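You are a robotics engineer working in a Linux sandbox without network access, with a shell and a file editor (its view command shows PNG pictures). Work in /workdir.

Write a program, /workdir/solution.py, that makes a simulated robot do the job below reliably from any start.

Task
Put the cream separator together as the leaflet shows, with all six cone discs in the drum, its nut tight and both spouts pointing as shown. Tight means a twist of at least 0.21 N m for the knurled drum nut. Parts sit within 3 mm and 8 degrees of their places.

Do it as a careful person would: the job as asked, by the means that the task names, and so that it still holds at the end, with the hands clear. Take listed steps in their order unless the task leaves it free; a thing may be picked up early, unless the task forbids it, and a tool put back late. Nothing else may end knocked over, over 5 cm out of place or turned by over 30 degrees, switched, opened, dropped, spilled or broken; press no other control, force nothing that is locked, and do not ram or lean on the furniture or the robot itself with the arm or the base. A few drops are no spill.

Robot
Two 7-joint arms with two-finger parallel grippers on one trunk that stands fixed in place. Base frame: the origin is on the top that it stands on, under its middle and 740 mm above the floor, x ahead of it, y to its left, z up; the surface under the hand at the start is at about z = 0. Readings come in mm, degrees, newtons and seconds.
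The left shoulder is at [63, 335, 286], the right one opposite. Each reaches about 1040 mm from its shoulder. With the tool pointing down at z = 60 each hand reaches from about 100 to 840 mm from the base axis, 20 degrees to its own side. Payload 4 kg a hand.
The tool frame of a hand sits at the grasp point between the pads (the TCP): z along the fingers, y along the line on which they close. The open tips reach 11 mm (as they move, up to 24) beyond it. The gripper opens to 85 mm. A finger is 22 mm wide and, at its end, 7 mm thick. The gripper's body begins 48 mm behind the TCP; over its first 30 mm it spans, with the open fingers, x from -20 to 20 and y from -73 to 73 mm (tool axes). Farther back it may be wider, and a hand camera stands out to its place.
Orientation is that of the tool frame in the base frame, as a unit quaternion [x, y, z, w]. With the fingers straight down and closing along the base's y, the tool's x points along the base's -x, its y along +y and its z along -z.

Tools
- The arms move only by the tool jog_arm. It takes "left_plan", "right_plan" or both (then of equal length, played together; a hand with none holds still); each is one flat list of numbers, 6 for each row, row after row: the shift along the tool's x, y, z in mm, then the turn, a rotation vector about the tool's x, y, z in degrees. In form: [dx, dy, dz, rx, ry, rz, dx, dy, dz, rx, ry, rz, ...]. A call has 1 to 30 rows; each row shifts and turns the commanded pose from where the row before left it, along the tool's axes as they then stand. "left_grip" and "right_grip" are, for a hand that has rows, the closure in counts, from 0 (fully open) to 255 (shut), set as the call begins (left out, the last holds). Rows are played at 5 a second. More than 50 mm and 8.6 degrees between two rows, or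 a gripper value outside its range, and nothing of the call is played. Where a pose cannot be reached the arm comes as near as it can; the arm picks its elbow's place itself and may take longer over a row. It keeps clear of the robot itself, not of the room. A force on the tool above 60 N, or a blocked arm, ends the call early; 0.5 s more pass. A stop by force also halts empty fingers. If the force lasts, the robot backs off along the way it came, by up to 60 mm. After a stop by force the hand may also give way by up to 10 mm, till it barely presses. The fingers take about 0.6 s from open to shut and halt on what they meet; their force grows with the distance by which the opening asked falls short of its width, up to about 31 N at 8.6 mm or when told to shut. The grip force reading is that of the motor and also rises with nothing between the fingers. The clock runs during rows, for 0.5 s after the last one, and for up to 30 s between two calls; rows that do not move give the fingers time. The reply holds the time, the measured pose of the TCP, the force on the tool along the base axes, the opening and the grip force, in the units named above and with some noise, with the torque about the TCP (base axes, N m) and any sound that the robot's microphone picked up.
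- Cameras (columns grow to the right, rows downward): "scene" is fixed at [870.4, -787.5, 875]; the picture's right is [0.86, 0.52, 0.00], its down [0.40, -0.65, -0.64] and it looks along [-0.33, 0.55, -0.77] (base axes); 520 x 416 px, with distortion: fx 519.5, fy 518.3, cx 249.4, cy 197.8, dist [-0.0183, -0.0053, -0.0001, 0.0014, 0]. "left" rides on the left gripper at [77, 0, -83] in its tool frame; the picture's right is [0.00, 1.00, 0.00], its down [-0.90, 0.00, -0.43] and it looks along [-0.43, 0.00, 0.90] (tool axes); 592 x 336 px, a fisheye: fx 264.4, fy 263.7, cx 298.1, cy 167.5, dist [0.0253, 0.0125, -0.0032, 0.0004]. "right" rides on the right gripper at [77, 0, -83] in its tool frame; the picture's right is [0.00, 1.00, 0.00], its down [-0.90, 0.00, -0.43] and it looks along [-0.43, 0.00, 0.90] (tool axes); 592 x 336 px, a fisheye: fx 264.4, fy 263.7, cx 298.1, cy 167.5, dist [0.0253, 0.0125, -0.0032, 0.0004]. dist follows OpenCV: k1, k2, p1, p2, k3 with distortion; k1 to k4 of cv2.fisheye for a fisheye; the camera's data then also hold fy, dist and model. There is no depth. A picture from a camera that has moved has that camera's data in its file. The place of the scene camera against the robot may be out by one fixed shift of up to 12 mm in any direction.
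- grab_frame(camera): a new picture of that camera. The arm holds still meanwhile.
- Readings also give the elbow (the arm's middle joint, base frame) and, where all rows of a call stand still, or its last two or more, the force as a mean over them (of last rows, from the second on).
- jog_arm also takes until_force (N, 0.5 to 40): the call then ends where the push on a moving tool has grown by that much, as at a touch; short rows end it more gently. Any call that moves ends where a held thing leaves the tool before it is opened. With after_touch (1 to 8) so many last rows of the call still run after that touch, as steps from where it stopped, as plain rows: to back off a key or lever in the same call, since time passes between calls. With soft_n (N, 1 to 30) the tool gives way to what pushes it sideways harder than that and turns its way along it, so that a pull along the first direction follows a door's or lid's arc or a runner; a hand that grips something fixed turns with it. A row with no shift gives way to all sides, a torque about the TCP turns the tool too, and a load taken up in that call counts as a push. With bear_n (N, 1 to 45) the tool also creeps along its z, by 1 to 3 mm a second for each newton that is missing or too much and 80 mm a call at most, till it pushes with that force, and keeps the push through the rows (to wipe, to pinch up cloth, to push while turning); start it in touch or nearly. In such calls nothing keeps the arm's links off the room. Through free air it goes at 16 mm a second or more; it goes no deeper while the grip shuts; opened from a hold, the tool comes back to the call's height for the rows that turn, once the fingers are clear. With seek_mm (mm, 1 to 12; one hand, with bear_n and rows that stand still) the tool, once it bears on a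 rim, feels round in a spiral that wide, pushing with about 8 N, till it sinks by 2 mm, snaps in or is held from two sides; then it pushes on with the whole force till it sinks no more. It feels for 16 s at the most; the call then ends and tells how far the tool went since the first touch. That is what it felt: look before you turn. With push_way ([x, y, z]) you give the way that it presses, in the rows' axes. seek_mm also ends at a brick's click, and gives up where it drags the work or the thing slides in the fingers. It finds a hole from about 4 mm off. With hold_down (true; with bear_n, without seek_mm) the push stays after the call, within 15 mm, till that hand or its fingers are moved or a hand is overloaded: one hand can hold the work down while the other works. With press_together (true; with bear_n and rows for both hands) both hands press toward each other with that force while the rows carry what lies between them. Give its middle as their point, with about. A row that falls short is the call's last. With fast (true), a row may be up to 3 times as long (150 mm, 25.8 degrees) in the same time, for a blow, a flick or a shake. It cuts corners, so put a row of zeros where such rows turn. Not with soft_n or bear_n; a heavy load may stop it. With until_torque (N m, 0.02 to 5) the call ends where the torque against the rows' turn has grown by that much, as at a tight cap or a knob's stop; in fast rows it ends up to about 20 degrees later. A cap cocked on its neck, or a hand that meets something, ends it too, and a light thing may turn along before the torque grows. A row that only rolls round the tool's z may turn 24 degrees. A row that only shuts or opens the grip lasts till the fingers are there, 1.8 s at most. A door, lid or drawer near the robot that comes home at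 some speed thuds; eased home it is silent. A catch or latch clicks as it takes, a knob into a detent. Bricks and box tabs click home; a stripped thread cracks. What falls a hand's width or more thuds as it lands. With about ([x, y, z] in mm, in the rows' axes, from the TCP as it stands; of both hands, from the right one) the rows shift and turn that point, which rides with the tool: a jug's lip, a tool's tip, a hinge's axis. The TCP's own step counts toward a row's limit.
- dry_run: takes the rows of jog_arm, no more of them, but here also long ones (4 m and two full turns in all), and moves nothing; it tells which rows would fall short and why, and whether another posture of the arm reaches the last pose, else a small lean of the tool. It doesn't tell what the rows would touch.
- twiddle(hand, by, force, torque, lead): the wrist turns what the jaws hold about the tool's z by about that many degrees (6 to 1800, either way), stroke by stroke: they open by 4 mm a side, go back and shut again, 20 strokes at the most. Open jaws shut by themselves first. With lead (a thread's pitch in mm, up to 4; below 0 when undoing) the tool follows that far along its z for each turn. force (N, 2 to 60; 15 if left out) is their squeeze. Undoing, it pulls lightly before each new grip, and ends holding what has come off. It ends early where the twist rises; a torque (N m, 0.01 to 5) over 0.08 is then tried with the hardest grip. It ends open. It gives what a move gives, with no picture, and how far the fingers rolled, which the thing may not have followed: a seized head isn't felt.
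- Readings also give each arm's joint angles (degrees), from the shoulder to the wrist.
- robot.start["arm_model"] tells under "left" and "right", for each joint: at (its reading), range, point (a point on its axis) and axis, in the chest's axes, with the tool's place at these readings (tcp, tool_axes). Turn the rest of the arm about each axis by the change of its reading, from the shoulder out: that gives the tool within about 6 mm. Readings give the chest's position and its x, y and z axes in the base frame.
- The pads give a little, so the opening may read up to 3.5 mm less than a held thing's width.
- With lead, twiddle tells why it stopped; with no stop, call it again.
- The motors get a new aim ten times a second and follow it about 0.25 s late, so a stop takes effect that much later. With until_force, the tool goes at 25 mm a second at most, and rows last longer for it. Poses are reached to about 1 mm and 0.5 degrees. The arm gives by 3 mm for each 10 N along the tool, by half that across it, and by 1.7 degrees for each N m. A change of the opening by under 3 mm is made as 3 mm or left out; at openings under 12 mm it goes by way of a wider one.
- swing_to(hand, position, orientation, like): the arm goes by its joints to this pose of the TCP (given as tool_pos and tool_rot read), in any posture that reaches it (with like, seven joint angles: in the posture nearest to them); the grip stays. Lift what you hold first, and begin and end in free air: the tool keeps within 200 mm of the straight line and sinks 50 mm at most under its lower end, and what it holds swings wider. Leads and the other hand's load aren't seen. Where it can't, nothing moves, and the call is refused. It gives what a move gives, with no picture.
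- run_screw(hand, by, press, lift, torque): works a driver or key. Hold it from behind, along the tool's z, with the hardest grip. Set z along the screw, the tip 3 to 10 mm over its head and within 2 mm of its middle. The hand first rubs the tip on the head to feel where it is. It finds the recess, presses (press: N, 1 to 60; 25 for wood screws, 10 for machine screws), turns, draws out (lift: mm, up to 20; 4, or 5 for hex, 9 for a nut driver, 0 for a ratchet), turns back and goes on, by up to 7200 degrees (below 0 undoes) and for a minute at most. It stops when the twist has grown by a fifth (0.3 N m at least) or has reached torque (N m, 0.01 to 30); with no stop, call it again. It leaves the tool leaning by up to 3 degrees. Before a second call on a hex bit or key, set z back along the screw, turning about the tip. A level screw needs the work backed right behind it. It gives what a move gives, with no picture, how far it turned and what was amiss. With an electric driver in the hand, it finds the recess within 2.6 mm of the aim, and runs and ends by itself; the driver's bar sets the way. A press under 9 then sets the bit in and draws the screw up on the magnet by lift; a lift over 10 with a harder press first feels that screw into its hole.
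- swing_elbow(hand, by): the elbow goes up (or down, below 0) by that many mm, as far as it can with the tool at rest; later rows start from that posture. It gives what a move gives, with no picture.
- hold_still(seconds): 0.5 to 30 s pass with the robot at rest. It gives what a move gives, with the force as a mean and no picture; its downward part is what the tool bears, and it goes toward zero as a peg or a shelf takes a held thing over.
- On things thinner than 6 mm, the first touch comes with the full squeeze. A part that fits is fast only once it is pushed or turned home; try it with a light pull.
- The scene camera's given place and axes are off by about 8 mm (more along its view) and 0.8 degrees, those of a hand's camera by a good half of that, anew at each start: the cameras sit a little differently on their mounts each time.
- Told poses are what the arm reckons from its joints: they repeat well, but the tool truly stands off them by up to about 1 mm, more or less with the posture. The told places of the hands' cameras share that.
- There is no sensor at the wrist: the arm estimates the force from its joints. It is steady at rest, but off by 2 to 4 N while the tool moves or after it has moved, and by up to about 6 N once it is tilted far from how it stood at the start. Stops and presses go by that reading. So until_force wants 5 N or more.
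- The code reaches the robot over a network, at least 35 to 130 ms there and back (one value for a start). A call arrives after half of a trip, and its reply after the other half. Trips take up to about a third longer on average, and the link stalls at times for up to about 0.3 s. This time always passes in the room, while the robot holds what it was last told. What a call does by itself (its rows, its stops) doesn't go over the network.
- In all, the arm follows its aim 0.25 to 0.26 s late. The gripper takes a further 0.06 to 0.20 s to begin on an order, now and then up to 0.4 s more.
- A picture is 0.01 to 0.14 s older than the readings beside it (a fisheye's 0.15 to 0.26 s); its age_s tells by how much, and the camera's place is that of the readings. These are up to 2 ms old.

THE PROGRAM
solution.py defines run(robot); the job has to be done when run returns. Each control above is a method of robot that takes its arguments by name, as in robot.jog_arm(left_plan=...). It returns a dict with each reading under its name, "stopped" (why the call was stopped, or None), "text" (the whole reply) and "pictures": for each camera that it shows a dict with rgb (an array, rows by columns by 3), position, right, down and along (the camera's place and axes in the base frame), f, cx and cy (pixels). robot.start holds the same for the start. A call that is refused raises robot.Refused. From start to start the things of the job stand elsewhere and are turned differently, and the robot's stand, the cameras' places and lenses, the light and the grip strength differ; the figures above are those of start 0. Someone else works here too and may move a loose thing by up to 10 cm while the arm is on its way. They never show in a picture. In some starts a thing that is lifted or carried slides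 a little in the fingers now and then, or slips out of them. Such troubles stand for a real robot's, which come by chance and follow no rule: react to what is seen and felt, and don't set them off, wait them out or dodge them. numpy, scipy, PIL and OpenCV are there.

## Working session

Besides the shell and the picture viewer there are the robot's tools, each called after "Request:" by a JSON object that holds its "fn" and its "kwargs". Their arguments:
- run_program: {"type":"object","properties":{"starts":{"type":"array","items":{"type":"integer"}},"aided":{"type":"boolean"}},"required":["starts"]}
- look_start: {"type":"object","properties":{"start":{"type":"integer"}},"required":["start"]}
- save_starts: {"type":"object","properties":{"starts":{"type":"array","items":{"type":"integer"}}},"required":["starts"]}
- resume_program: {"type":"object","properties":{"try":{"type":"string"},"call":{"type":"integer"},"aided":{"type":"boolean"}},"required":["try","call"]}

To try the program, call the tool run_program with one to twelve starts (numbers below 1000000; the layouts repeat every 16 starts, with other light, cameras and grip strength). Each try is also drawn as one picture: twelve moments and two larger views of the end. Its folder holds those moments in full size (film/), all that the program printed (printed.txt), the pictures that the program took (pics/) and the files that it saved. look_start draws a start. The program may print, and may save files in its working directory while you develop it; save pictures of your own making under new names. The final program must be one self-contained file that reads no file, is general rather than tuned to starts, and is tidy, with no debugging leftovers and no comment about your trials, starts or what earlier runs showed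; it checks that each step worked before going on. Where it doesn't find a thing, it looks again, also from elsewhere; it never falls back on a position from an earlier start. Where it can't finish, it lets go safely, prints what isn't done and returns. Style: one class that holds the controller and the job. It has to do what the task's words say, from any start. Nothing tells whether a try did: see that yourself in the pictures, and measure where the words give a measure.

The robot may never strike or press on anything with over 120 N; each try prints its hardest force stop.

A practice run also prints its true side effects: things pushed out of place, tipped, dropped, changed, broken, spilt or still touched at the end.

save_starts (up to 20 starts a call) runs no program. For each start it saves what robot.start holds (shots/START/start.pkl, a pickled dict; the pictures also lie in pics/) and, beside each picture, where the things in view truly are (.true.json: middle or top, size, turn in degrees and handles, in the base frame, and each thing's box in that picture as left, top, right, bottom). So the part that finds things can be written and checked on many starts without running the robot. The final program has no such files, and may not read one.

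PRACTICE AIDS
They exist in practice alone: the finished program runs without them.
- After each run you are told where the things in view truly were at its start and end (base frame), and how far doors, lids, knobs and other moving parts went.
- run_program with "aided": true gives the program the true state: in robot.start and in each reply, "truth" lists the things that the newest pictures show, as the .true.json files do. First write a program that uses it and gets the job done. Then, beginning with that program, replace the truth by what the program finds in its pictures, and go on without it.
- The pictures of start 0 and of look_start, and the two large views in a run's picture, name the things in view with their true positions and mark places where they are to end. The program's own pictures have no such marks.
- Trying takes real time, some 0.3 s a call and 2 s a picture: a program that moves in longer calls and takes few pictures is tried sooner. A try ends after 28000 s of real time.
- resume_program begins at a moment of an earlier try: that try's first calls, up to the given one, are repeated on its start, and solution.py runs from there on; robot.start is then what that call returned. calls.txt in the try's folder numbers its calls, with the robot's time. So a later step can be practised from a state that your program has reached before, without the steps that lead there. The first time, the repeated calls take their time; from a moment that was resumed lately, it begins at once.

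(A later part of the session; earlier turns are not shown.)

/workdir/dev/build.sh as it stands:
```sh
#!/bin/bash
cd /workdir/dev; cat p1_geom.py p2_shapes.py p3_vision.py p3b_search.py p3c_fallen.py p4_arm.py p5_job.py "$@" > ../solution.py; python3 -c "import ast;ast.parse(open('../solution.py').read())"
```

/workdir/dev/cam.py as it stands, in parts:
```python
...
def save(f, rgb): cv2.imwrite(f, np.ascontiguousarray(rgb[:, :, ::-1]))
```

Request:
{"fn": "run_program", "kwargs": {"starts": [313,307,310,312,317,318,316,308]}}

```text
start 313: the program ran to its end; ended at 832 s after 415 calls; force stops 0; side effects: none; picture: runs/080_start313/film.png
truly, at the start (base frame, mm): separator stand middle [517.0, -174.0, 62.0], turned 96.0 degrees; crank middle [461.0, 62.0, 21.0], turned 89.0 degrees; drum bottom middle [497.0, -504.0, 52.0], turned 86.0 degrees; sealing ring middle [503.0, -419.0, 24.0], turned 86.0 degrees; cone disc middle [657.0, -515.0, 29.0], turned 86.0 degrees; cone disc middle [663.0, -430.0, 29.0], turned 86.0 degrees; cone disc middle [669.0, -346.0, 29.0], turned 86.0 degrees; cone disc middle [577.0, -510.0, 29.0], turned 86.0 degrees; cone disc middle [583.0, -425.0, 29.0], turned 86.0 degrees; cone disc middle [589.0, -340.0, 29.0], turned 86.0 degrees; drum hood middle [509.0, -335.0, 35.0], turned 86.0 degrees; skim milk spout middle [670.0, 87.0, 44.0], turned 39.0 degrees; cream spout middle [565.0, 94.0, 31.0], turned 139.0 degrees; float chamber middle [707.0, 335.0, 27.0], turned 86.0 degrees; float middle [417.0, -527.0, 24.0], turned -153.0 degrees; milk tank middle [560.0, 334.0, 49.0], turned 172.0 degrees
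truly, at the end (base frame, mm): separator stand middle [529.0, -177.0, 62.0], turned 95.0 degrees; crank middle [523.0, -104.0, 47.0], turned 95.0 degrees; skim milk spout middle [550.0, -200.0, 134.0], turned 94.0 degrees; cream spout middle [547.0, -173.0, 183.0], turned 95.0 degrees; float chamber middle [529.0, -187.0, 219.0], turned 85.0 degrees; milk tank middle [530.0, -187.0, 277.0], turned -179.0 degrees; tap rod middle [531.0, -187.0, 293.0], turned 108.0 degrees; left separator board middle [543.0, -422.0, 22.0], turned 86.0 degrees; separator leaflet middle [246.0, -433.0, 133.0], turned 90.0 degrees; right separator board middle [564.0, 151.0, 5.0], turned 89.0 degrees
17 fitted; finished ; t 831.9 ['skim milk spout needed another grip.']

start 307: the program ran to its end; ended at 811 s after 423 calls; force stops 0; side effects: none; picture: runs/080_start307/film.png
truly, at the start (base frame, mm): separator stand middle [510.0, -180.0, 62.0], turned 89.0 degrees; crank middle [442.0, 52.0, 21.0], turned 101.0 degrees; drum bottom middle [668.0, -244.0, 42.0], turned -31.0 degrees; sealing ring middle [520.0, -403.0, 24.0], turned 88.0 degrees; cone disc middle [677.0, -494.0, 29.0], turned 88.0 degrees; cone disc middle [680.0, -409.0, 29.0], turned 88.0 degrees; cone disc middle [683.0, -324.0, 29.0], turned 88.0 degrees; cone disc middle [597.0, -491.0, 29.0], turned 88.0 degrees; cone disc middle [600.0, -406.0, 29.0], turned 88.0 degrees; cone disc middle [603.0, -321.0, 29.0], turned 88.0 degrees; drum hood middle [523.0, -318.0, 35.0], turned 88.0 degrees; skim milk spout middle [643.0, 117.0, 44.0], turned 51.0 degrees; cream spout middle [538.0, 104.0, 31.0], turned 151.0 degrees; float chamber middle [607.0, 360.0, 27.0], turned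 111.0 degrees; float middle [523.0, -599.0, 14.0], turned 124.0 degrees; milk tank middle [430.0, 218.0, 53.0], turned 101.0 degrees
truly, at the end (base frame, mm): separator stand middle [542.0, -188.0, 62.0], turned 84.0 degrees; crank middle [551.0, -116.0, 47.0], turned 84.0 degrees; skim milk spout middle [558.0, -215.0, 134.0], turned 84.0 degrees; cream spout middle [561.0, -187.0, 183.0], turned 84.0 degrees; float chamber middle [541.0, -198.0, 219.0], turned 66.0 degrees; float middle [540.0, -199.0, 224.0], turned 170.0 degrees; milk tank middle [541.0, -199.0, 277.0], turned 68.0 degrees; tap rod middle [541.0, -199.0, 293.0], turned 106.0 degrees; separator leaflet middle [241.0, -424.0, 133.0], turned 91.0 degrees; left separator board middle [560.0, -404.0, 22.0], turned 88.0 degrees; right separator board middle [526.0, 160.0, 5.0], turned 101.0 degrees
17 fitted; finished ; t 811.4 ['skim milk spout needed another grip.']

start 310: the program ran to its end; ended at 830 s after 437 calls; force stops 0; side effects: none; picture: runs/080_start310/film.png
truly, at the start (base frame, mm): separator stand middle [523.0, -171.0, 62.0], turned 81.0 degrees; crank middle [425.0, 33.0, 21.0], turned 93.0 degrees; drum bottom middle [485.0, -522.0, 52.0], turned -19.0 degrees; sealing ring middle [508.0, -421.0, 24.0], turned 91.0 degrees; cone disc middle [670.0, -502.0, 29.0], turned 91.0 degrees; cone disc middle [668.0, -417.0, 29.0], turned 91.0 degrees; cone disc middle [666.0, -332.0, 29.0], turned 91.0 degrees; cone disc middle [590.0, -504.0, 29.0], turned 91.0 degrees; cone disc middle [588.0, -419.0, 29.0], turned 91.0 degrees; cone disc middle [586.0, -334.0, 29.0], turned 91.0 degrees; drum hood middle [562.0, -637.0, 25.0], turned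 35.0 degrees; skim milk spout middle [632.0, 70.0, 44.0], turned 43.0 degrees; cream spout middle [527.0, 72.0, 31.0], turned 143.0 degrees; float chamber middle [647.0, 316.0, 27.0], turned 11.0 degrees; float middle [388.0, -141.0, 14.0], turned 142.0 degrees; milk tank middle [395.0, 271.0, 53.0], turned -56.0 degrees
truly, at the end (base frame, mm): separator stand middle [530.0, -171.0, 62.0], turned 80.0 degrees; crank middle [543.0, -99.0, 47.0], turned 80.0 degrees; skim milk spout middle [545.0, -199.0, 134.0], turned 79.0 degrees; cream spout middle [549.0, -173.0, 183.0], turned 80.0 degrees; float chamber middle [529.0, -181.0, 219.0], turned -39.0 degrees; float middle [529.0, -182.0, 224.0], turned 131.0 degrees; milk tank middle [529.0, -180.0, 277.0], turned -85.0 degrees; tap rod middle [530.0, -180.0, 293.0], turned 108.0 degrees; left separator board middle [548.0, -420.0, 22.0], turned 91.0 degrees; separator leaflet middle [243.0, -410.0, 133.0], turned 82.0 degrees; right separator board middle [523.0, 128.0, 5.0], turned 93.0 degrees
17 fitted; finished ; t 830.0 ['skim milk spout needed another grip.']

start 312: the program ran to its end; ended at 819 s after 435 calls; force stops 0; side effects: none; picture: runs/080_start312/film.png
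truly, at the start (base frame, mm): separator stand middle [537.0, -175.0, 62.0], turned 83.0 degrees; crank middle [435.0, 71.0, 21.0], turned 86.0 degrees; drum bottom middle [422.0, -587.0, 42.0], turned 158.0 degrees; sealing ring middle [508.0, -410.0, 24.0], turned 88.0 degrees; cone disc middle [666.0, -499.0, 29.0], turned 88.0 degrees; cone disc middle [668.0, -414.0, 29.0], turned 88.0 degrees; cone disc middle [671.0, -329.0, 29.0], turned 88.0 degrees; cone disc middle [586.0, -497.0, 29.0], turned 88.0 degrees; cone disc middle [588.0, -412.0, 29.0], turned 88.0 degrees; cone disc middle [591.0, -327.0, 29.0], turned 88.0 degrees; drum hood middle [679.0, -77.0, 25.0], turned 128.0 degrees; skim milk spout middle [645.0, 82.0, 44.0], turned 36.0 degrees; cream spout middle [541.0, 97.0, 31.0], turned 136.0 degrees; float chamber middle [713.0, 323.0, 26.0], turned -91.0 degrees; float middle [505.0, -600.0, 14.0], turned -81.0 degrees; milk tank middle [503.0, 311.0, 53.0], turned -126.0 degrees
truly, at the end (base frame, mm): separator stand middle [549.0, -175.0, 62.0], turned 82.0 degrees; crank middle [560.0, -103.0, 47.0], turned 82.0 degrees; skim milk spout middle [564.0, -202.0, 134.0], turned 82.0 degrees; cream spout middle [568.0, -175.0, 183.0], turned 81.0 degrees; float chamber middle [548.0, -186.0, 219.0], turned -136.0 degrees; milk tank middle [549.0, -186.0, 277.0], turned -85.0 degrees; tap rod middle [550.0, -186.0, 293.0], turned 107.0 degrees; separator leaflet middle [250.0, -431.0, 133.0], turned 92.0 degrees; left separator board middle [548.0, -411.0, 22.0], turned 88.0 degrees; right separator board middle [543.0, 153.0, 5.0], turned 86.0 degrees
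17 fitted; finished ; t 818.6 ['skim milk spout needed another grip.']

start 317: the program ran to its end; ended at 877 s after 444 calls; force stops 0; side effects: none; picture: runs/080_start317/film.png
truly, at the start (base frame, mm): separator stand middle [520.0, -175.0, 62.0], turned 90.0 degrees; crank middle [434.0, 34.0, 21.0], turned 92.0 degrees; drum bottom middle [512.0, -603.0, 42.0], turned -6.0 degrees; sealing ring middle [503.0, -447.0, 24.0], turned 96.0 degrees; cone disc middle [671.0, -515.0, 29.0], turned 96.0 degrees; cone disc middle [662.0, -430.0, 29.0], turned 96.0 degrees; cone disc middle [654.0, -346.0, 29.0], turned 96.0 degrees; cone disc middle [592.0, -523.0, 29.0], turned 96.0 degrees; cone disc middle [583.0, -439.0, 29.0], turned 96.0 degrees; cone disc middle [574.0, -354.0, 29.0], turned 96.0 degrees; drum hood middle [686.0, -139.0, 25.0], turned -30.0 degrees; skim milk spout middle [642.0, 68.0, 44.0], turned 42.0 degrees; cream spout middle [537.0, 71.0, 31.0], turned 142.0 degrees; float chamber middle [683.0, 230.0, 31.0], turned 77.0 degrees; float middle [649.0, -255.0, 14.0], turned -116.0 degrees; milk tank middle [383.0, 280.0, 49.0], turned -129.0 degrees
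truly, at the end (base frame, mm): separator stand middle [538.0, -222.0, 62.0], turned 90.0 degrees; crank middle [538.0, -150.0, 47.0], turned 90.0 degrees; skim milk spout middle [556.0, -246.0, 134.0], turned 90.0 degrees; cream spout middle [557.0, -220.0, 183.0], turned 90.0 degrees; float chamber middle [538.0, -233.0, 219.0], turned 59.0 degrees; milk tank middle [538.0, -234.0, 277.0], turned -96.0 degrees; tap rod middle [539.0, -233.0, 293.0], turned 116.0 degrees; left separator board middle [543.0, -443.0, 22.0], turned 96.0 degrees; separator leaflet middle [241.0, -479.0, 133.0], turned 91.0 degrees; right separator board middle [533.0, 127.0, 5.0], turned 92.0 degrees
17 fitted; finished ; t 877.1 ['skim milk spout needed another grip.', 'milk tank left the fingers.', 'tap was not quite in its place.']

start 318: the program ran to its end; ended at 871 s after 461 calls; force stops 0; side effects: none; picture: runs/080_start318/film.png
truly, at the start (base frame, mm): separator stand middle [518.0, -127.0, 62.0], turned 96.0 degrees; crank middle [435.0, 108.0, 21.0], turned 83.0 degrees; drum bottom middle [626.0, -534.0, 42.0], turned -5.0 degrees; sealing ring middle [502.0, -350.0, 24.0], turned 89.0 degrees; cone disc middle [661.0, -436.0, 29.0], turned 89.0 degrees; cone disc middle [662.0, -351.0, 29.0], turned 89.0 degrees; cone disc middle [663.0, -266.0, 29.0], turned 89.0 degrees; cone disc middle [581.0, -436.0, 29.0], turned 89.0 degrees; cone disc middle [582.0, -351.0, 29.0], turned 89.0 degrees; cone disc middle [583.0, -266.0, 29.0], turned 89.0 degrees; drum hood middle [655.0, -55.0, 25.0], turned 144.0 degrees; skim milk spout middle [646.0, 112.0, 44.0], turned 33.0 degrees; cream spout middle [543.0, 130.0, 31.0], turned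 133.0 degrees; float chamber middle [627.0, 319.0, 31.0], turned -99.0 degrees; float middle [437.0, -549.0, 14.0], turned -179.0 degrees; milk tank middle [446.0, 362.0, 51.0], turned -58.0 degrees
truly, at the end (base frame, mm): separator stand middle [561.0, -132.0, 62.0], turned 94.0 degrees; crank middle [556.0, -60.0, 47.0], turned 94.0 degrees; skim milk spout middle [582.0, -155.0, 134.0], turned 93.0 degrees; cream spout middle [581.0, -128.0, 183.0], turned 94.0 degrees; float chamber middle [562.0, -143.0, 219.0], turned -110.0 degrees; milk tank middle [562.0, -143.0, 277.0], turned -46.0 degrees; tap rod middle [562.0, -143.0, 293.0], turned 96.0 degrees; separator leaflet middle [244.0, -384.0, 133.0], turned 88.0 degrees; left separator board middle [542.0, -350.0, 22.0], turned 89.0 degrees; right separator board middle [547.0, 187.0, 5.0], turned 83.0 degrees
17 fitted; finished ; t 870.8 ['stand is not where it was.', 'skim milk spout needed another grip.']

start 316: the program ran to its end; ended at 930 s after 457 calls; force stops 0; side effects: none; picture: runs/080_start316/film.png
truly, at the start (base frame, mm): separator stand middle [529.0, 26.0, 62.0], turned 86.0 degrees; crank middle [430.0, 251.0, 21.0], turned 90.0 degrees; drum bottom middle [574.0, -398.0, 42.0], turned -52.0 degrees; sealing ring middle [505.0, -220.0, 24.0], turned 90.0 degrees; cone disc middle [665.0, -305.0, 29.0], turned 90.0 degrees; cone disc middle [665.0, -220.0, 29.0], turned 90.0 degrees; cone disc middle [665.0, -135.0, 29.0], turned 90.0 degrees; cone disc middle [585.0, -305.0, 29.0], turned 90.0 degrees; cone disc middle [585.0, -220.0, 29.0], turned 90.0 degrees; cone disc middle [585.0, -135.0, 29.0], turned 90.0 degrees; drum hood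 middle [364.0, 94.0, 25.0], turned 24.0 degrees; skim milk spout middle [639.0, 279.0, 44.0], turned 40.0 degrees; cream spout middle [534.0, 285.0, 31.0], turned 140.0 degrees; float chamber middle [680.0, 491.0, 28.0], turned -143.0 degrees; float middle [455.0, -382.0, 14.0], turned 14.0 degrees; milk tank middle [477.0, 480.0, 53.0], turned 8.0 degrees
truly, at the end (base frame, mm): separator stand middle [561.0, 40.0, 62.0], turned 79.0 degrees; crank middle [575.0, 111.0, 47.0], turned 79.0 degrees; skim milk spout middle [574.0, 13.0, 134.0], turned 79.0 degrees; cream spout middle [580.0, 39.0, 183.0], turned 79.0 degrees; float chamber middle [559.0, 30.0, 219.0], turned 168.0 degrees; milk tank middle [559.0, 29.0, 277.0], turned -32.0 degrees; tap rod middle [559.0, 29.0, 293.0], turned 103.0 degrees; right separator board middle [532.0, 342.0, 5.0], turned 90.0 degrees; separator leaflet middle [245.0, -240.0, 133.0], turned 98.0 degrees; left separator board middle [545.0, -220.0, 22.0], turned 90.0 degrees
17 fitted; finished ; t 929.9 ['stand needed more room.', 'crank did not come up.', 'milk tank left the fingers.']

start 308: the program ran to its end; ended at 970 s after 474 calls; force stops 0; side effects: none; picture: runs/080_start308/film.png
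truly, at the start (base frame, mm): separator stand middle [520.0, -75.0, 62.0], turned 90.0 degrees; crank middle [423.0, 149.0, 21.0], turned 88.0 degrees; drum bottom middle [471.0, -413.0, 52.0], turned 47.0 degrees; sealing ring middle [515.0, -321.0, 24.0], turned 90.0 degrees; cone disc middle [676.0, -406.0, 29.0], turned 90.0 degrees; cone disc middle [675.0, -321.0, 29.0], turned 90.0 degrees; cone disc middle [675.0, -236.0, 29.0], turned 90.0 degrees; cone disc middle [596.0, -406.0, 29.0], turned 90.0 degrees; cone disc middle [595.0, -321.0, 29.0], turned 90.0 degrees; cone disc middle [595.0, -236.0, 29.0], turned 90.0 degrees; drum hood middle [673.0, -75.0, 25.0], turned 31.0 degrees; skim milk spout middle [632.0, 171.0, 44.0], turned 38.0 degrees; cream spout middle [527.0, 180.0, 31.0], turned 138.0 degrees; float chamber middle [653.0, 369.0, 31.0], turned -144.0 degrees; float middle [410.0, -288.0, 24.0], turned 84.0 degrees; milk tank middle [446.0, 314.0, 53.0], turned 88.0 degrees
truly, at the end (base frame, mm): separator stand middle [548.0, -96.0, 62.0], turned 89.0 degrees; crank middle [548.0, -23.0, 47.0], turned 89.0 degrees; skim milk spout middle [566.0, -122.0, 134.0], turned 89.0 degrees; cream spout middle [566.0, -94.0, 183.0], turned 89.0 degrees; float chamber middle [547.0, -107.0, 219.0], turned 128.0 degrees; milk tank middle [547.0, -109.0, 277.0], turned 15.0 degrees; tap rod middle [547.0, -108.0, 293.0], turned 100.0 degrees; separator leaflet middle [248.0, -360.0, 133.0], turned 87.0 degrees; left separator board middle [555.0, -321.0, 22.0], turned 90.0 degrees; right separator board middle [527.0, 237.0, 5.0], turned 88.0 degrees
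17 fitted; finished ; t 969.5 ['skim milk spout left the fingers.', 'skim milk spout needed another grip.', 'skim milk spout needed another grip.', 'tap was not quite in its place.', 'tap was not quite in its place.']
```

```bash
cd /workdir; for s in 313 307 310 312 317 318 316 308; do echo == $s; grep -h "INJECT\|slid \|  cal \|no free" runs/080_start$s/log.txt | cut -c1-200; done
```

```text
== 313
  cal right 0.70 offset [ 0.    0.   -0.04] [ 3.   -2.72 12.39] [-0.67 -0.04 -0.13] [ 517.3 -185.4    0. ] z[0. 0.] yaw 95.3 []
  cal left 0.57 offset [-0.41 -1.23  0.38] [-3.75  0.48  3.65] [-0.44  0.09 -0.09] [ 517.3 -185.4    0. ] z[0. 0.] yaw 95.4 []
  INJECT [ 93.97 -34.2    0.  ]
  slid [12.62 -3.63  0.08] -0.4888072344696468 leans [0, 0]
  cal right 0.70 offset [0.   0.   0.04] [ 2.87 -2.67 12.44] [-0.65  0.06 -0.11] [ 529.7 -188.2    0. ] z[0. 0.] yaw 94.7 []
  cal left 0.56 offset [-0.61 -1.38  0.14] [-3.81  0.52  3.63] [-0.43  0.15 -0.07] [ 529.7 -188.2    0. ] z[0. 0.] yaw 94.9 []
== 307
  cal right 0.67 offset [-0.   -0.   -0.24] [ 0.22  3.25 -4.39] [-0.02  0.1   0.08] [ 509.8 -190.5    0. ] z[ 0. -0.] yaw 88.9 []
  cal left 0.50 offset [-0.23  1.41  0.02] [-2.68  0.41 10.24] [-0.04  0.13 -0.1 ] [ 509.8 -190.5    0. ] z[ 0. -0.] yaw 88.3 []
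  INJECT [ 42.29 -15.39   0.  ]
  slid [30.74 -8.19 -0.04] -4.2306291708180765 leans [0, 3]
  cal right 0.68 offset [ 0.   -0.   -0.28] [ 0.16  3.16 -4.53] [-0.07  0.13  0.08] [ 540.4 -198.2    0. ] z[ 0. -0.] yaw 84.0 []
  cal left 0.47 offset [0.02 1.56 0.46] [-2.53  0.49 10.23] [ 0.03  0.06 -0.07] [ 540.4 -198.2    0. ] z[ 0. -0.] yaw 83.4 []
== 310
  cal right 0.63 offset [ 0.    0.   -1.27] [1.07 1.52 0.83] [-0.34  0.28  0.07] [ 521.9 -181.     0. ] z[-0. -0.] yaw 81.2 []
  cal left 0.48 offset [ 0.4   0.55 -0.35] [ 0.7   1.8  12.47] [ 0.24  0.02 -0.02] [ 521.9 -181.     0. ] z[-0. -0.] yaw 80.8 []
  INJECT [ 93.97 -34.2    0.  ]
  slid [ 7.48 -0.13 -0.05] -0.24298377075911048 leans [0, 0]
  cal right 0.66 offset [ 0.    0.   -0.95] [1.1  1.46 1.07] [-0.41  0.27  0.08] [ 529.4 -180.8    0. ] z[-0. -0.] yaw 80.0 []
  cal left 0.47 offset [ 0.35  0.51 -0.19] [ 0.53  1.84 12.46] [ 0.25  0.1  -0.04] [ 529.4 -180.8    0. ] z[-0. -0.] yaw 80.0 []
== 312
  cal right 0.67 offset [ 0.   -0.   -0.11] [-0.34  4.16  5.43] [-0.45 -0.01  0.02] [ 535.5 -185.5    0. ] z[-0. -0.] yaw 83.1 []
  cal left 0.56 offset [ 0.62  0.76 -0.8 ] [-2.16  0.38  2.77] [0.18 0.37 0.05] [ 535.5 -185.5    0. ] z[ 0. -0.] yaw 82.9 []
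  INJECT [ 98.48 -17.36   0.  ]
  slid [12.03 -0.45  0.02] -0.5975534106191986 leans [0, 3]
  cal right 0.67 offset [ 0.   -0.   -0.25] [-0.3   4.26  5.54] [-0.39 -0.02  0.05] [ 547.3 -185.5    0. ] z[ 0. -0.] yaw 81.7 []
  cal left 0.57 offset [ 0.75  0.98 -0.12] [-2.    0.3   2.82] [0.11 0.29 0.05] [ 547.3 -185.5    0. ] z[ 0. -0.] yaw 81.3 []
== 317
  cal right 0.65 offset [ 0.    0.   -0.13] [-1.16 -6.87 -9.1 ] [ 0.01 -0.01  0.02] [ 520.3 -186.5    0. ] z[-0. -0.] yaw 90.2 []
  cal left 0.55 offset [-0.45 -1.39  0.16] [-0.05 -1.77  3.15] [-0.53 -0.13 -0.06] [ 520.3 -186.5    0. ] z[ 0. -0.] yaw 90.2 []
  INJECT [ 20.52 -56.38   0.  ]
  slid [ 17.59 -47.5   -0.15] 0.07232703033041332 leans [0, 6]
  cal right 0.64 offset [ 0.   -0.    0.19] [-1.25 -6.94 -8.98] [-0.06  0.04  0.02] [ 537.9 -233.4    0. ] z[0. 0.] yaw 90.2 []
  cal left 0.55 offset [-0.81 -0.83  0.51] [ 0.15 -1.45  3.03] [-0.34 -0.24 -0.07] [ 537.9 -233.4    0. ] z[0. 0.] yaw 90.4 []
== 318
  cal right 0.70 offset [ 0.    0.   -0.43] [1.36 2.   0.05] [-0.15  0.15 -0.07] [ 483.4 -101.1    0. ] z[ 0. -0.] yaw 95.4 []
  cal left 0.47 offset [-0.12 -0.45 -0.2 ] [-0.43 -5.48  0.5 ] [-0.14  0.02 -0.01] [ 483.4 -101.1    0. ] z[ 0. -0.] yaw 95.7 []
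  INJECT [ 86.6 -50.    0. ]
  slid [ 78.63 -42.83  -0.14] -0.9921739808485768 leans [0, 0]
  cal right 0.68 offset [ 0.    0.   -0.53] [1.28 2.   0.03] [-0.14  0.21 -0.06] [ 562.1 -143.3    0. ] z[ 0. -0.] yaw 94.2 []
  cal left 0.45 offset [-0.1  -0.05 -0.05] [-0.49 -5.52  0.54] [-0.18  0.07  0.  ] [ 562.1 -143.3    0. ] z[ 0. -0.] yaw 94.3 []
== 316
  cal right 0.66 offset [-0.    0.   -0.28] [ 4.18 -9.07  2.98] [-0.03  0.58  0.17] [528.7  14.3   0. ] z[-0. -0.] yaw 86.2 []
  cal left 0.54 offset [ 0.67 -1.02  0.06] [ 2.02  1.39 -8.87] [-0.35  0.21  0.02] [528.7  14.3   0. ] z[-0. -0.] yaw 85.8 []
  INJECT [61.28 51.42  0.  ]
  slid [45.28 45.99 -0.01] -7.853880985660382 leans [0, 0]
  cal right 0.66 offset [-0.    0.   -0.34] [ 3.98 -8.91  3.11] [0.05 0.67 0.16] [574.1  60.7   0. ] z[ 0. -0.] yaw 77.8 []
  cal left 0.53 offset [ 0.6  -1.04  0.06] [ 2.07  1.31 -8.81] [-0.41  0.17 -0.01] [574.1  60.7   0. ] z[ 0. -0.] yaw 77.5 []
== 308
  cal right 0.69 offset [ 0.    0.   -0.58] [3.58 1.83 0.12] [-0.41  0.23 -0.13] [520.4 -86.7   0. ] z[-0.  0.] yaw 89.6 []
  cal left 0.50 offset [ 0.14 -0.51 -0.32] [3.73 1.03 3.49] [-0.18  0.53  0.  ] [520.4 -86.7   0. ] z[-0.  0.] yaw 89.8 []
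  INJECT [ 34.47 -28.93   0.  ]
  slid [ 27.11 -21.4   -0.06] -0.39409947436092807 leans [0, 0]
  cal right 0.64 offset [ 0.   0.  -0.5] [3.64 1.8  0.26] [-0.43  0.19 -0.13] [ 547.6 -107.6    0. ] z[-0.  0.] yaw 89.0 []
  cal left 0.49 offset [ 0.17 -0.55 -0.42] [3.84 1.04 3.48] [-0.18  0.46  0.01] [ 547.6 -107.6    0. ] z[-0.  0.] yaw 89.1 []
```

```bash
cd /workdir/dev; ./build.sh; awk 'length>100' ../solution.py; python -c "import ast;ast.parse(open('../solution.py').read())"; grep -n "^class \|^def run" ../solution.py; grep -c "pickle\|truth\|imwrite" ../solution.py; diff old/c22/solution_clean.py ../solution.py; mkdir -p old/c22b; cp p*.py old/c22b/; cp ../solution.py old/c22b/solution_clean.py
```

```text
1343:class Assembler:
2576:def run(robot):
0
1011a1012,1023
> def circling(hand, place):
>     """Three tool poses over a place, a third of a turn apart; they lean if it lies far out."""
>     middle = outward(hand, place)
>     for lean in range(0, 25, 3):
>         leaning = shift(place) @ turn(np.cross(heading(middle), Z) * lean)
>         over = leaning @ shift(195 * Z - 25 * heading(middle))
>         tools = [over @ pointing_down(middle + turned) for turned in (-120, 0, 120)]
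>         if all(slack(hand, tool) > 3 for tool in tools):
>             break
>     return tools
> 
> 
1722,1726c1734,1736
<         foot = self.stand[:3, 3] * (1, 1, 0)
<         middle, views = outward(self.hand, foot), []
<         over = shift(foot - 25 * heading(middle) + 195 * Z)
<         for turned in (-120, 0, 120):
<             self.travel(over @ pointing_down(middle + turned))
---
>         foot, views = self.stand[:3, 3] * (1, 1, 0), []
>         for tool in circling(self.hand, foot):
>             self.travel(tool)
```

Request:
{"fn": "run_program", "kwargs": {"starts": [319,320,321,322,323,324,326,328,329,333]}}

```text
start 319: the program ran to its end; ended at 787 s after 420 calls; force stops 0; side effects: none; picture: runs/081_start319/film.png
truly, at the start (base frame, mm): separator stand middle [530.0, -76.0, 62.0], turned 91.0 degrees; crank middle [441.0, 132.0, 21.0], turned 91.0 degrees; drum bottom middle [681.0, -448.0, 42.0], turned -178.0 degrees; sealing ring middle [509.0, -300.0, 24.0], turned 93.0 degrees; cone disc middle [673.0, -377.0, 29.0], turned 93.0 degrees; cone disc middle [669.0, -292.0, 29.0], turned 93.0 degrees; cone disc middle [665.0, -207.0, 29.0], turned 93.0 degrees; cone disc middle [593.0, -381.0, 29.0], turned 93.0 degrees; cone disc middle [589.0, -296.0, 29.0], turned 93.0 degrees; cone disc middle [585.0, -211.0, 29.0], turned 93.0 degrees; drum hood middle [505.0, -215.0, 35.0], turned 93.0 degrees; skim milk spout middle [650.0, 165.0, 44.0], turned 41.0 degrees; cream spout middle [545.0, 169.0, 31.0], turned 141.0 degrees; float chamber middle [650.0, 352.0, 31.0], turned 23.0 degrees; float middle [357.0, 18.0, 14.0], turned -101.0 degrees; milk tank middle [487.0, 412.0, 48.0], turned -103.0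 degrees
truly, at the end (base frame, mm): separator stand middle [569.0, -75.0, 62.0], turned 93.0 degrees; crank middle [565.0, -3.0, 47.0], turned 93.0 degrees; skim milk spout middle [590.0, -99.0, 134.0], turned 93.0 degrees; cream spout middle [588.0, -72.0, 183.0], turned 93.0 degrees; float chamber middle [570.0, -87.0, 219.0], turned -62.0 degrees; milk tank middle [570.0, -88.0, 277.0], turned 172.0 degrees; tap rod middle [570.0, -88.0, 293.0], turned 101.0 degrees; separator leaflet middle [256.0, -348.0, 133.0], turned 87.0 degrees; left separator board middle [549.0, -298.0, 22.0], turned 93.0 degrees; right separator board middle [541.0, 225.0, 5.0], turned 91.0 degrees
Trying again: the stand is not where it was.
Trying again: the stand needed more room.
Trying again: the skim milk spout needed another grip.
The separator is put together.

start 320: the program ran to its end; ended at 748 s after 408 calls; force stops 0; side effects: none; picture: runs/081_start320/film.png
truly, at the start (base frame, mm): separator stand middle [526.0, -179.0, 62.0], turned 91.0 degrees; crank middle [452.0, 44.0, 21.0], turned 87.0 degrees; drum bottom middle [411.0, -549.0, 42.0], turned 146.0 degrees; sealing ring middle [500.0, -405.0, 24.0], turned 91.0 degrees; cone disc middle [661.0, -488.0, 29.0], turned 91.0 degrees; cone disc middle [660.0, -403.0, 29.0], turned 91.0 degrees; cone disc middle [659.0, -318.0, 29.0], turned 91.0 degrees; cone disc middle [581.0, -489.0, 29.0], turned 91.0 degrees; cone disc middle [580.0, -404.0, 29.0], turned 91.0 degrees; cone disc middle [579.0, -319.0, 29.0], turned 91.0 degrees; drum hood middle [676.0, -172.0, 25.0], turned 36.0 degrees; skim milk spout middle [662.0, 62.0, 44.0], turned 37.0 degrees; cream spout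 middle [558.0, 73.0, 31.0], turned 137.0 degrees; float chamber middle [665.0, 268.0, 31.0], turned 156.0 degrees; float middle [494.0, -491.0, 24.0], turned 74.0 degrees; milk tank middle [460.0, 302.0, 51.0], turned -130.0 degrees
truly, at the end (base frame, mm): separator stand middle [526.0, -179.0, 62.0], turned 91.0 degrees; crank middle [525.0, -106.0, 47.0], turned 91.0 degrees; skim milk spout middle [545.0, -203.0, 134.0], turned 90.0 degrees; cream spout middle [545.0, -176.0, 183.0], turned 90.0 degrees; float chamber middle [526.0, -190.0, 219.0], turned 154.0 degrees; milk tank middle [527.0, -189.0, 277.0], turned 129.0 degrees; tap rod middle [528.0, -190.0, 293.0], turned 105.0 degrees; left separator board middle [540.0, -405.0, 22.0], turned 91.0 degrees; separator leaflet middle [245.0, -414.0, 133.0], turned 93.0 degrees; right separator board middle [558.0, 130.0, 5.0], turned 87.0 degrees
Trying again: the skim milk spout needed another grip.
Trying again: the float is no longer where it was.
Trying again: the tap was not quite in its place.
The separator is put together.

start 321: the program ran to its end; ended at 733 s after 389 calls; force stops 0; side effects: none; picture: runs/081_start321/film.png
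truly, at the start (base frame, mm): separator stand middle [550.0, -74.0, 62.0], turned 89.0 degrees; crank middle [422.0, 150.0, 21.0], turned 90.0 degrees; drum bottom middle [558.0, -480.0, 42.0], turned -127.0 degrees; sealing ring middle [523.0, -315.0, 24.0], turned 90.0 degrees; cone disc middle [683.0, -401.0, 29.0], turned 90.0 degrees; cone disc middle [683.0, -316.0, 29.0], turned 90.0 degrees; cone disc middle [684.0, -231.0, 29.0], turned 90.0 degrees; cone disc middle [603.0, -400.0, 29.0], turned 90.0 degrees; cone disc middle [603.0, -315.0, 29.0], turned 90.0 degrees; cone disc middle [604.0, -230.0, 29.0], turned 90.0 degrees; drum hood middle [696.0, -22.0, 25.0], turned 45.0 degrees; skim milk spout middle [631.0, 178.0, 44.0], turned 40.0 degrees; cream spout middle [526.0, 184.0, 31.0], turned 140.0 degrees; float chamber middle [601.0, 351.0, 31.0], turned -105.0 degrees; float middle [415.0, -364.0, 24.0], turned -144.0 degrees; milk tank middle [367.0, 368.0, 50.0], turned 2.0 degrees
truly, at the end (base frame, mm): separator stand middle [551.0, -74.0, 62.0], turned 89.0 degrees; crank middle [552.0, -1.0, 47.0], turned 89.0 degrees; skim milk spout middle [569.0, -99.0, 134.0], turned 89.0 degrees; cream spout middle [569.0, -73.0, 183.0], turned 89.0 degrees; float chamber middle [550.0, -86.0, 219.0], turned -160.0 degrees; milk tank middle [550.0, -85.0, 277.0], turned -26.0 degrees; tap rod middle [550.0, -85.0, 293.0], turned 102.0 degrees; separator leaflet middle [238.0, -359.0, 133.0], turned 91.0 degrees; left separator board middle [563.0, -315.0, 22.0], turned 90.0 degrees; right separator board middle [524.0, 241.0, 5.0], turned 90.0 degrees
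The separator is put together.

start 322: the program ran to its end; ended at 754 s after 386 calls; force stops 0; side effects: none; picture: runs/081_start322/film.png
truly, at the start (base frame, mm): separator stand middle [520.0, -175.0, 62.0], turned 90.0 degrees; crank middle [421.0, 56.0, 21.0], turned 80.0 degrees; drum bottom middle [496.0, -570.0, 44.0], turned -130.0 degrees; sealing ring middle [505.0, -420.0, 24.0], turned 90.0 degrees; cone disc middle [665.0, -505.0, 29.0], turned 90.0 degrees; cone disc middle [665.0, -420.0, 29.0], turned 90.0 degrees; cone disc middle [665.0, -335.0, 29.0], turned 90.0 degrees; cone disc middle [585.0, -505.0, 29.0], turned 90.0 degrees; cone disc middle [585.0, -420.0, 29.0], turned 90.0 degrees; cone disc middle [585.0, -335.0, 29.0], turned 90.0 degrees; drum hood middle [422.0, -446.0, 35.0], turned 23.0 degrees; skim milk spout middle [632.0, 48.0, 44.0], turned 30.0 degrees; cream spout middle [529.0, 72.0, 31.0], turned 130.0 degrees; float chamber middle [700.0, 283.0, 27.0], turned 91.0 degrees; float middle [588.0, -604.0, 14.0], turned 74.0 degrees; milk tank middle [483.0, 271.0, 53.0], turned 172.0 degrees
truly, at the end (base frame, mm): separator stand middle [520.0, -175.0, 62.0], turned 90.0 degrees; crank middle [520.0, -102.0, 47.0], turned 90.0 degrees; skim milk spout middle [538.0, -200.0, 134.0], turned 90.0 degrees; cream spout middle [539.0, -173.0, 183.0], turned 89.0 degrees; float chamber middle [520.0, -186.0, 219.0], turned 74.0 degrees; float middle [520.0, -187.0, 224.0], turned 122.0 degrees; milk tank middle [520.0, -186.0, 277.0], turned 173.0 degrees; tap rod middle [520.0, -185.0, 293.0], turned 109.0 degrees; separator leaflet middle [271.0, -413.0, 133.0], turned 89.0 degrees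; left separator board middle [545.0, -420.0, 22.0], turned 90.0 degrees; right separator board middle [537.0, 128.0, 5.0], turned 80.0 degrees
Trying again: the sealing ring was not quite in its place.
Trying again: the tap was not quite in its place.
The separator is put together.

start 323: the program ran to its end; ended at 705 s after 384 calls; force stops 0; side effects: none; picture: runs/081_start323/film.png
truly, at the start (base frame, mm): separator stand middle [510.0, -180.0, 62.0], turned 89.0 degrees; crank middle [442.0, 52.0, 21.0], turned 101.0 degrees; drum bottom middle [668.0, -244.0, 42.0], turned -31.0 degrees; sealing ring middle [520.0, -403.0, 24.0], turned 88.0 degrees; cone disc middle [677.0, -494.0, 29.0], turned 88.0 degrees; cone disc middle [680.0, -409.0, 29.0], turned 88.0 degrees; cone disc middle [683.0, -324.0, 29.0], turned 88.0 degrees; cone disc middle [597.0, -491.0, 29.0], turned 88.0 degrees; cone disc middle [600.0, -406.0, 29.0], turned 88.0 degrees; cone disc middle [603.0, -321.0, 29.0], turned 88.0 degrees; drum hood middle [523.0, -318.0, 35.0], turned 88.0 degrees; skim milk spout middle [643.0, 117.0, 44.0], turned 51.0 degrees; cream spout middle [538.0, 104.0, 31.0], turned 151.0 degrees; float chamber middle [607.0, 360.0, 27.0], turned 111.0 degrees; float middle [523.0, -599.0, 14.0], turned 124.0 degrees; milk tank middle [430.0, 218.0, 53.0], turned 101.0 degrees
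truly, at the end (base frame, mm): separator stand middle [511.0, -180.0, 62.0], turned 88.0 degrees; skim milk spout middle [529.0, -206.0, 134.0], turned 89.0 degrees; cream spout middle [530.0, -179.0, 183.0], turned 89.0 degrees; float chamber middle [510.0, -191.0, 219.0], turned 31.0 degrees; float middle [511.0, -191.0, 224.0], turned 171.0 degrees; milk tank middle [511.0, -192.0, 277.0], turned 69.0 degrees; tap rod middle [511.0, -192.0, 293.0], turned -133.0 degrees; left separator board middle [559.0, -404.0, 22.0], turned 88.0 degrees; separator leaflet middle [241.0, -424.0, 133.0], turned 91.0 degrees; right separator board middle [526.0, 160.0, 5.0], turned 101.0 degrees
Trying again: the skim milk spout needed another grip.
The separator is put together.

start 324: the program ran to its end; ended at 732 s after 385 calls; force stops 0; side effects: none; picture: runs/081_start324/film.png
truly, at the start (base frame, mm): separator stand middle [520.0, -75.0, 62.0], turned 90.0 degrees; crank middle [423.0, 149.0, 21.0], turned 88.0 degrees; drum bottom middle [471.0, -413.0, 52.0], turned 47.0 degrees; sealing ring middle [515.0, -321.0, 24.0], turned 90.0 degrees; cone disc middle [676.0, -406.0, 29.0], turned 90.0 degrees; cone disc middle [675.0, -321.0, 29.0], turned 90.0 degrees; cone disc middle [675.0, -236.0, 29.0], turned 90.0 degrees; cone disc middle [596.0, -406.0, 29.0], turned 90.0 degrees; cone disc middle [595.0, -321.0, 29.0], turned 90.0 degrees; cone disc middle [595.0, -236.0, 29.0], turned 90.0 degrees; drum hood middle [673.0, -75.0, 25.0], turned 31.0 degrees; skim milk spout middle [632.0, 171.0, 44.0], turned 38.0 degrees; cream spout middle [527.0, 180.0, 31.0], turned 138.0 degrees; float chamber middle [653.0, 369.0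, 31.0], turned -144.0 degrees; float middle [410.0, -288.0, 24.0], turned 84.0 degrees; milk tank middle [446.0, 314.0, 53.0], turned 88.0 degrees
truly, at the end (base frame, mm): separator stand middle [520.0, -75.0, 62.0], turned 90.0 degrees; crank middle [521.0, -2.0, 47.0], turned 90.0 degrees; skim milk spout middle [538.0, -99.0, 134.0], turned 90.0 degrees; cream spout middle [538.0, -72.0, 183.0], turned 90.0 degrees; float chamber middle [520.0, -86.0, 219.0], turned 172.0 degrees; milk tank middle [520.0, -87.0, 277.0], turned 45.0 degrees; tap rod middle [520.0, -86.0, 293.0], turned 104.0 degrees; separator leaflet middle [248.0, -360.0, 133.0], turned 87.0 degrees; left separator board middle [555.0, -321.0, 22.0], turned 90.0 degrees; right separator board middle [527.0, 237.0, 5.0], turned 88.0 degrees
Trying again: the sealing ring slid in the fingers.
Trying again: the sealing ring slid in the fingers.
The separator is put together.

start 326: the program ran to its end; ended at 729 s after 382 calls; force stops 0; side effects: none; picture: runs/081_start326/film.png
truly, at the start (base frame, mm): separator stand middle [523.0, -171.0, 62.0], turned 81.0 degrees; crank middle [425.0, 33.0, 21.0], turned 92.0 degrees; drum bottom middle [484.0, -522.0, 52.0], turned -19.0 degrees; sealing ring middle [508.0, -421.0, 24.0], turned 91.0 degrees; cone disc middle [670.0, -502.0, 29.0], turned 91.0 degrees; cone disc middle [668.0, -417.0, 29.0], turned 91.0 degrees; cone disc middle [666.0, -332.0, 29.0], turned 91.0 degrees; cone disc middle [590.0, -504.0, 29.0], turned 91.0 degrees; cone disc middle [588.0, -419.0, 29.0], turned 91.0 degrees; cone disc middle [586.0, -334.0, 29.0], turned 91.0 degrees; drum hood middle [561.0, -638.0, 25.0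], turned 35.0 degrees; skim milk spout middle [632.0, 70.0, 44.0], turned 42.0 degrees; cream spout middle [527.0, 71.0, 31.0], turned 142.0 degrees; float chamber middle [647.0, 316.0, 27.0], turned 11.0 degrees; float middle [388.0, -141.0, 14.0], turned 142.0 degrees; milk tank middle [396.0, 271.0, 53.0], turned -57.0 degrees
truly, at the end (base frame, mm): separator stand middle [523.0, -171.0, 62.0], turned 81.0 degrees; crank middle [534.0, -99.0, 47.0], turned 81.0 degrees; skim milk spout middle [538.0, -199.0, 134.0], turned 81.0 degrees; cream spout middle [542.0, -172.0, 183.0], turned 80.0 degrees; float chamber middle [521.0, -182.0, 219.0], turned -21.0 degrees; milk tank middle [522.0, -182.0, 277.0], turned -85.0 degrees; tap rod middle [522.0, -183.0, 293.0], turned 108.0 degrees; left separator board middle [548.0, -420.0, 22.0], turned 91.0 degrees; separator leaflet middle [243.0, -410.0, 133.0], turned 82.0 degrees; right separator board middle [523.0, 128.0, 5.0], turned 92.0 degrees
Trying again: the skim milk spout needed another grip.
The separator is put together.

start 328: the program ran to its end; ended at 681 s after 371 calls; force stops 0; side effects: none; picture: runs/081_start328/film.png
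truly, at the start (base frame, mm): separator stand middle [537.0, -175.0, 62.0], turned 83.0 degrees; crank middle [435.0, 71.0, 21.0], turned 86.0 degrees; drum bottom middle [422.0, -587.0, 42.0], turned 158.0 degrees; sealing ring middle [508.0, -410.0, 24.0], turned 88.0 degrees; cone disc middle [666.0, -499.0, 29.0], turned 88.0 degrees; cone disc middle [668.0, -414.0, 29.0], turned 88.0 degrees; cone disc middle [670.0, -329.0, 29.0], turned 88.0 degrees; cone disc middle [586.0, -497.0, 29.0], turned 88.0 degrees; cone disc middle [588.0, -412.0, 29.0], turned 88.0 degrees; cone disc middle [591.0, -327.0, 29.0], turned 88.0 degrees; drum hood middle [679.0, -78.0, 25.0], turned 128.0 degrees; skim milk spout middle [645.0, 82.0, 44.0], turned 36.0 degrees; cream spout middle [541.0, 96.0, 31.0], turned 136.0 degrees; float chamber middle [713.0, 323.0, 26.0], turned -91.0 degrees; float middle [505.0, -600.0, 14.0], turned -81.0 degrees; milk tank middle [503.0, 311.0, 53.0], turned -126.0 degrees
truly, at the end (base frame, mm): separator stand middle [537.0, -175.0, 62.0], turned 83.0 degrees; crank middle [546.0, -103.0, 47.0], turned 83.0 degrees; skim milk spout middle [552.0, -202.0, 134.0], turned 83.0 degrees; cream spout middle [557.0, -176.0, 183.0], turned 81.0 degrees; float chamber middle [536.0, -185.0, 219.0], turned -170.0 degrees; milk tank middle [537.0, -185.0, 277.0], turned 113.0 degrees; tap rod middle [537.0, -185.0, 293.0], turned 107.0 degrees; separator leaflet middle [250.0, -432.0, 133.0], turned 92.0 degrees; left separator board middle [548.0, -411.0, 22.0], turned 88.0 degrees; right separator board middle [543.0, 153.0, 5.0], turned 86.0 degrees
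Trying again: the skim milk spout needed another grip.
The separator is put together.

start 329: the program ran to its end; ended at 737 s after 395 calls; force stops 0; side effects: none; picture: runs/081_start329/film.png
truly, at the start (base frame, mm): separator stand middle [517.0, -174.0, 62.0], turned 95.0 degrees; crank middle [461.0, 61.0, 21.0], turned 89.0 degrees; drum bottom middle [497.0, -504.0, 52.0], turned 86.0 degrees; sealing ring middle [503.0, -420.0, 24.0], turned 86.0 degrees; cone disc middle [657.0, -516.0, 29.0], turned 86.0 degrees; cone disc middle [663.0, -431.0, 29.0], turned 86.0 degrees; cone disc middle [668.0, -346.0, 29.0], turned 86.0 degrees; cone disc middle [577.0, -510.0, 29.0], turned 86.0 degrees; cone disc middle [583.0, -425.0, 29.0], turned 86.0 degrees; cone disc middle [589.0, -340.0, 29.0], turned 86.0 degrees; drum hood middle [509.0, -335.0, 35.0], turned 86.0 degrees; skim milk spout middle [670.0, 87.0, 44.0], turned 39.0 degrees; cream spout middle [566.0, 94.0, 31.0], turned 139.0 degrees; float chamber middle [707.0, 335.0, 27.0], turned 86.0 degrees; float middle [417.0, -527.0, 24.0], turned -154.0 degrees; milk tank middle [560.0, 333.0, 49.0], turned 172.0 degrees
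truly, at the end (base frame, mm): separator stand middle [517.0, -174.0, 62.0], turned 95.0 degrees; crank middle [510.0, -102.0, 47.0], turned 95.0 degrees; skim milk spout middle [538.0, -197.0, 134.0], turned 95.0 degrees; cream spout middle [535.0, -172.0, 183.0], turned 93.0 degrees; float chamber middle [518.0, -186.0, 219.0], turned 70.0 degrees; milk tank middle [517.0, -186.0, 277.0], turned -179.0 degrees; tap rod middle [518.0, -186.0, 293.0], turned 108.0 degrees; left separator board middle [543.0, -422.0, 22.0], turned 86.0 degrees; separator leaflet middle [246.0, -433.0, 133.0], turned 90.0 degrees; right separator board middle [564.0, 151.0, 5.0], turned 89.0 degrees
Trying again: the skim milk spout needed another grip.
The separator is put together.

start 333: the program ran to its end; ended at 842 s after 416 calls; force stops 0; side effects: none; picture: runs/081_start333/film.png
truly, at the start (base frame, mm): separator stand middle [520.0, -175.0, 62.0], turned 90.0 degrees; crank middle [434.0, 34.0, 21.0], turned 92.0 degrees; drum bottom middle [513.0, -603.0, 42.0], turned -6.0 degrees; sealing ring middle [503.0, -447.0, 24.0], turned 96.0 degrees; cone disc middle [671.0, -515.0, 29.0], turned 96.0 degrees; cone disc middle [663.0, -430.0, 29.0], turned 96.0 degrees; cone disc middle [654.0, -345.0, 29.0], turned 96.0 degrees; cone disc middle [592.0, -523.0, 29.0], turned 96.0 degrees; cone disc middle [583.0, -438.0, 29.0], turned 96.0 degrees; cone disc middle [574.0, -354.0, 29.0], turned 96.0 degrees; drum hood middle [686.0, -139.0, 25.0], turned -30.0 degrees; skim milk spout middle [642.0, 68.0, 44.0], turned 42.0 degrees; cream spout middle [537.0, 71.0, 31.0], turned 142.0 degrees; float chamber middle [682.0, 230.0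, 31.0], turned 77.0 degrees; float middle [649.0, -255.0, 14.0], turned -116.0 degrees; milk tank middle [383.0, 281.0, 49.0], turned -129.0 degrees
truly, at the end (base frame, mm): separator stand middle [520.0, -175.0, 62.0], turned 90.0 degrees; crank middle [521.0, -102.0, 47.0], turned 90.0 degrees; skim milk spout middle [538.0, -199.0, 134.0], turned 90.0 degrees; cream spout middle [539.0, -174.0, 183.0], turned 89.0 degrees; float chamber middle [520.0, -186.0, 219.0], turned 12.0 degrees; milk tank middle [520.0, -187.0, 277.0], turned 0.0 degrees; tap rod middle [520.0, -187.0, 293.0], turned 123.0 degrees; left separator board middle [543.0, -442.0, 22.0], turned 96.0 degrees; separator leaflet middle [241.0, -479.0, 133.0], turned 91.0 degrees; right separator board middle [533.0, 128.0, 5.0], turned 92.0 degrees
Trying again: the skim milk spout needed another grip.
Trying again: the milk tank left the fingers.
The separator is put together.
```

View /workdir/runs/081_start323/film.png

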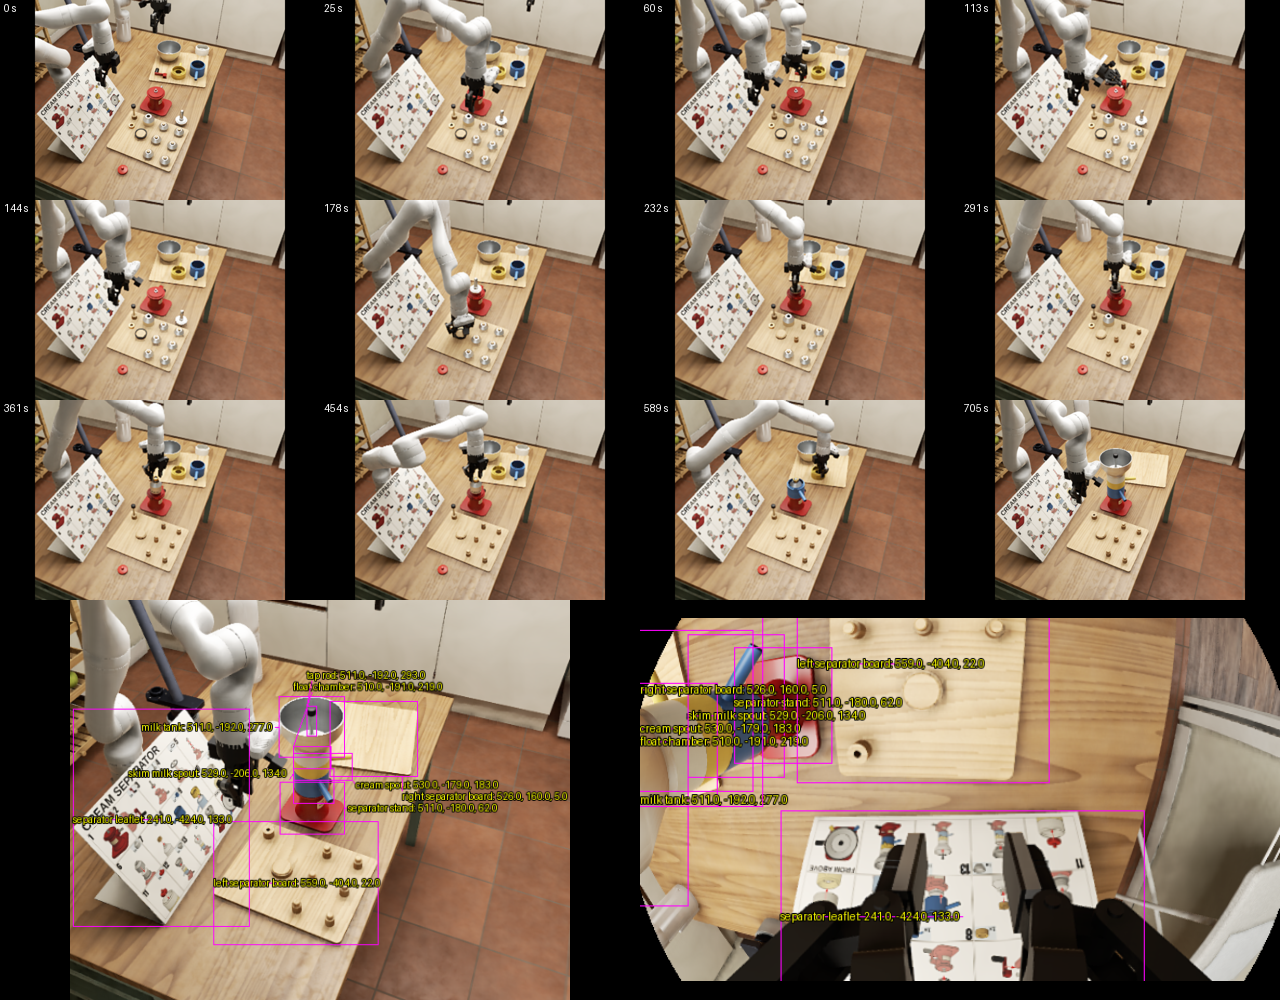

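```bash
cd /workdir; cmp solution.py runs/081_start323/solution.py && echo same-as-tested; grep -l "seems to sit\|Giving\|not clear" runs/081_*/printed.txt; ls runs/081_start323/film; python - <<'E'
from PIL import Image
import glob
fs=sorted(glob.glob('/workdir/runs/081_start323/pics/*_[lr]*.png'))
sel=fs[-4:]
ims=[Image.open(f).convert('RGB') for f in sel]
W,H=ims[0].size
out=Image.new('RGB',(2*W,2*H))
for k,i in enumerate(ims): out.paste(i,(k%2*W,k//2*H))
out.save('/tmp/last323.png'); print(sel)
E
```

```text
same-as-tested
00_0s.png
01_25s.png
02_60s.png
03_113s.png
04_144s.png
05_178s.png
06_232s.png
07_291s.png
08_361s.png
09_454s.png
10_589s.png
11_705s.png
['/workdir/runs/081_start323/pics/411_right.png', '/workdir/runs/081_start323/pics/413_right.png', '/workdir/runs/081_start323/pics/420_right.png', '/workdir/runs/081_start323/pics/427_right.png']
```

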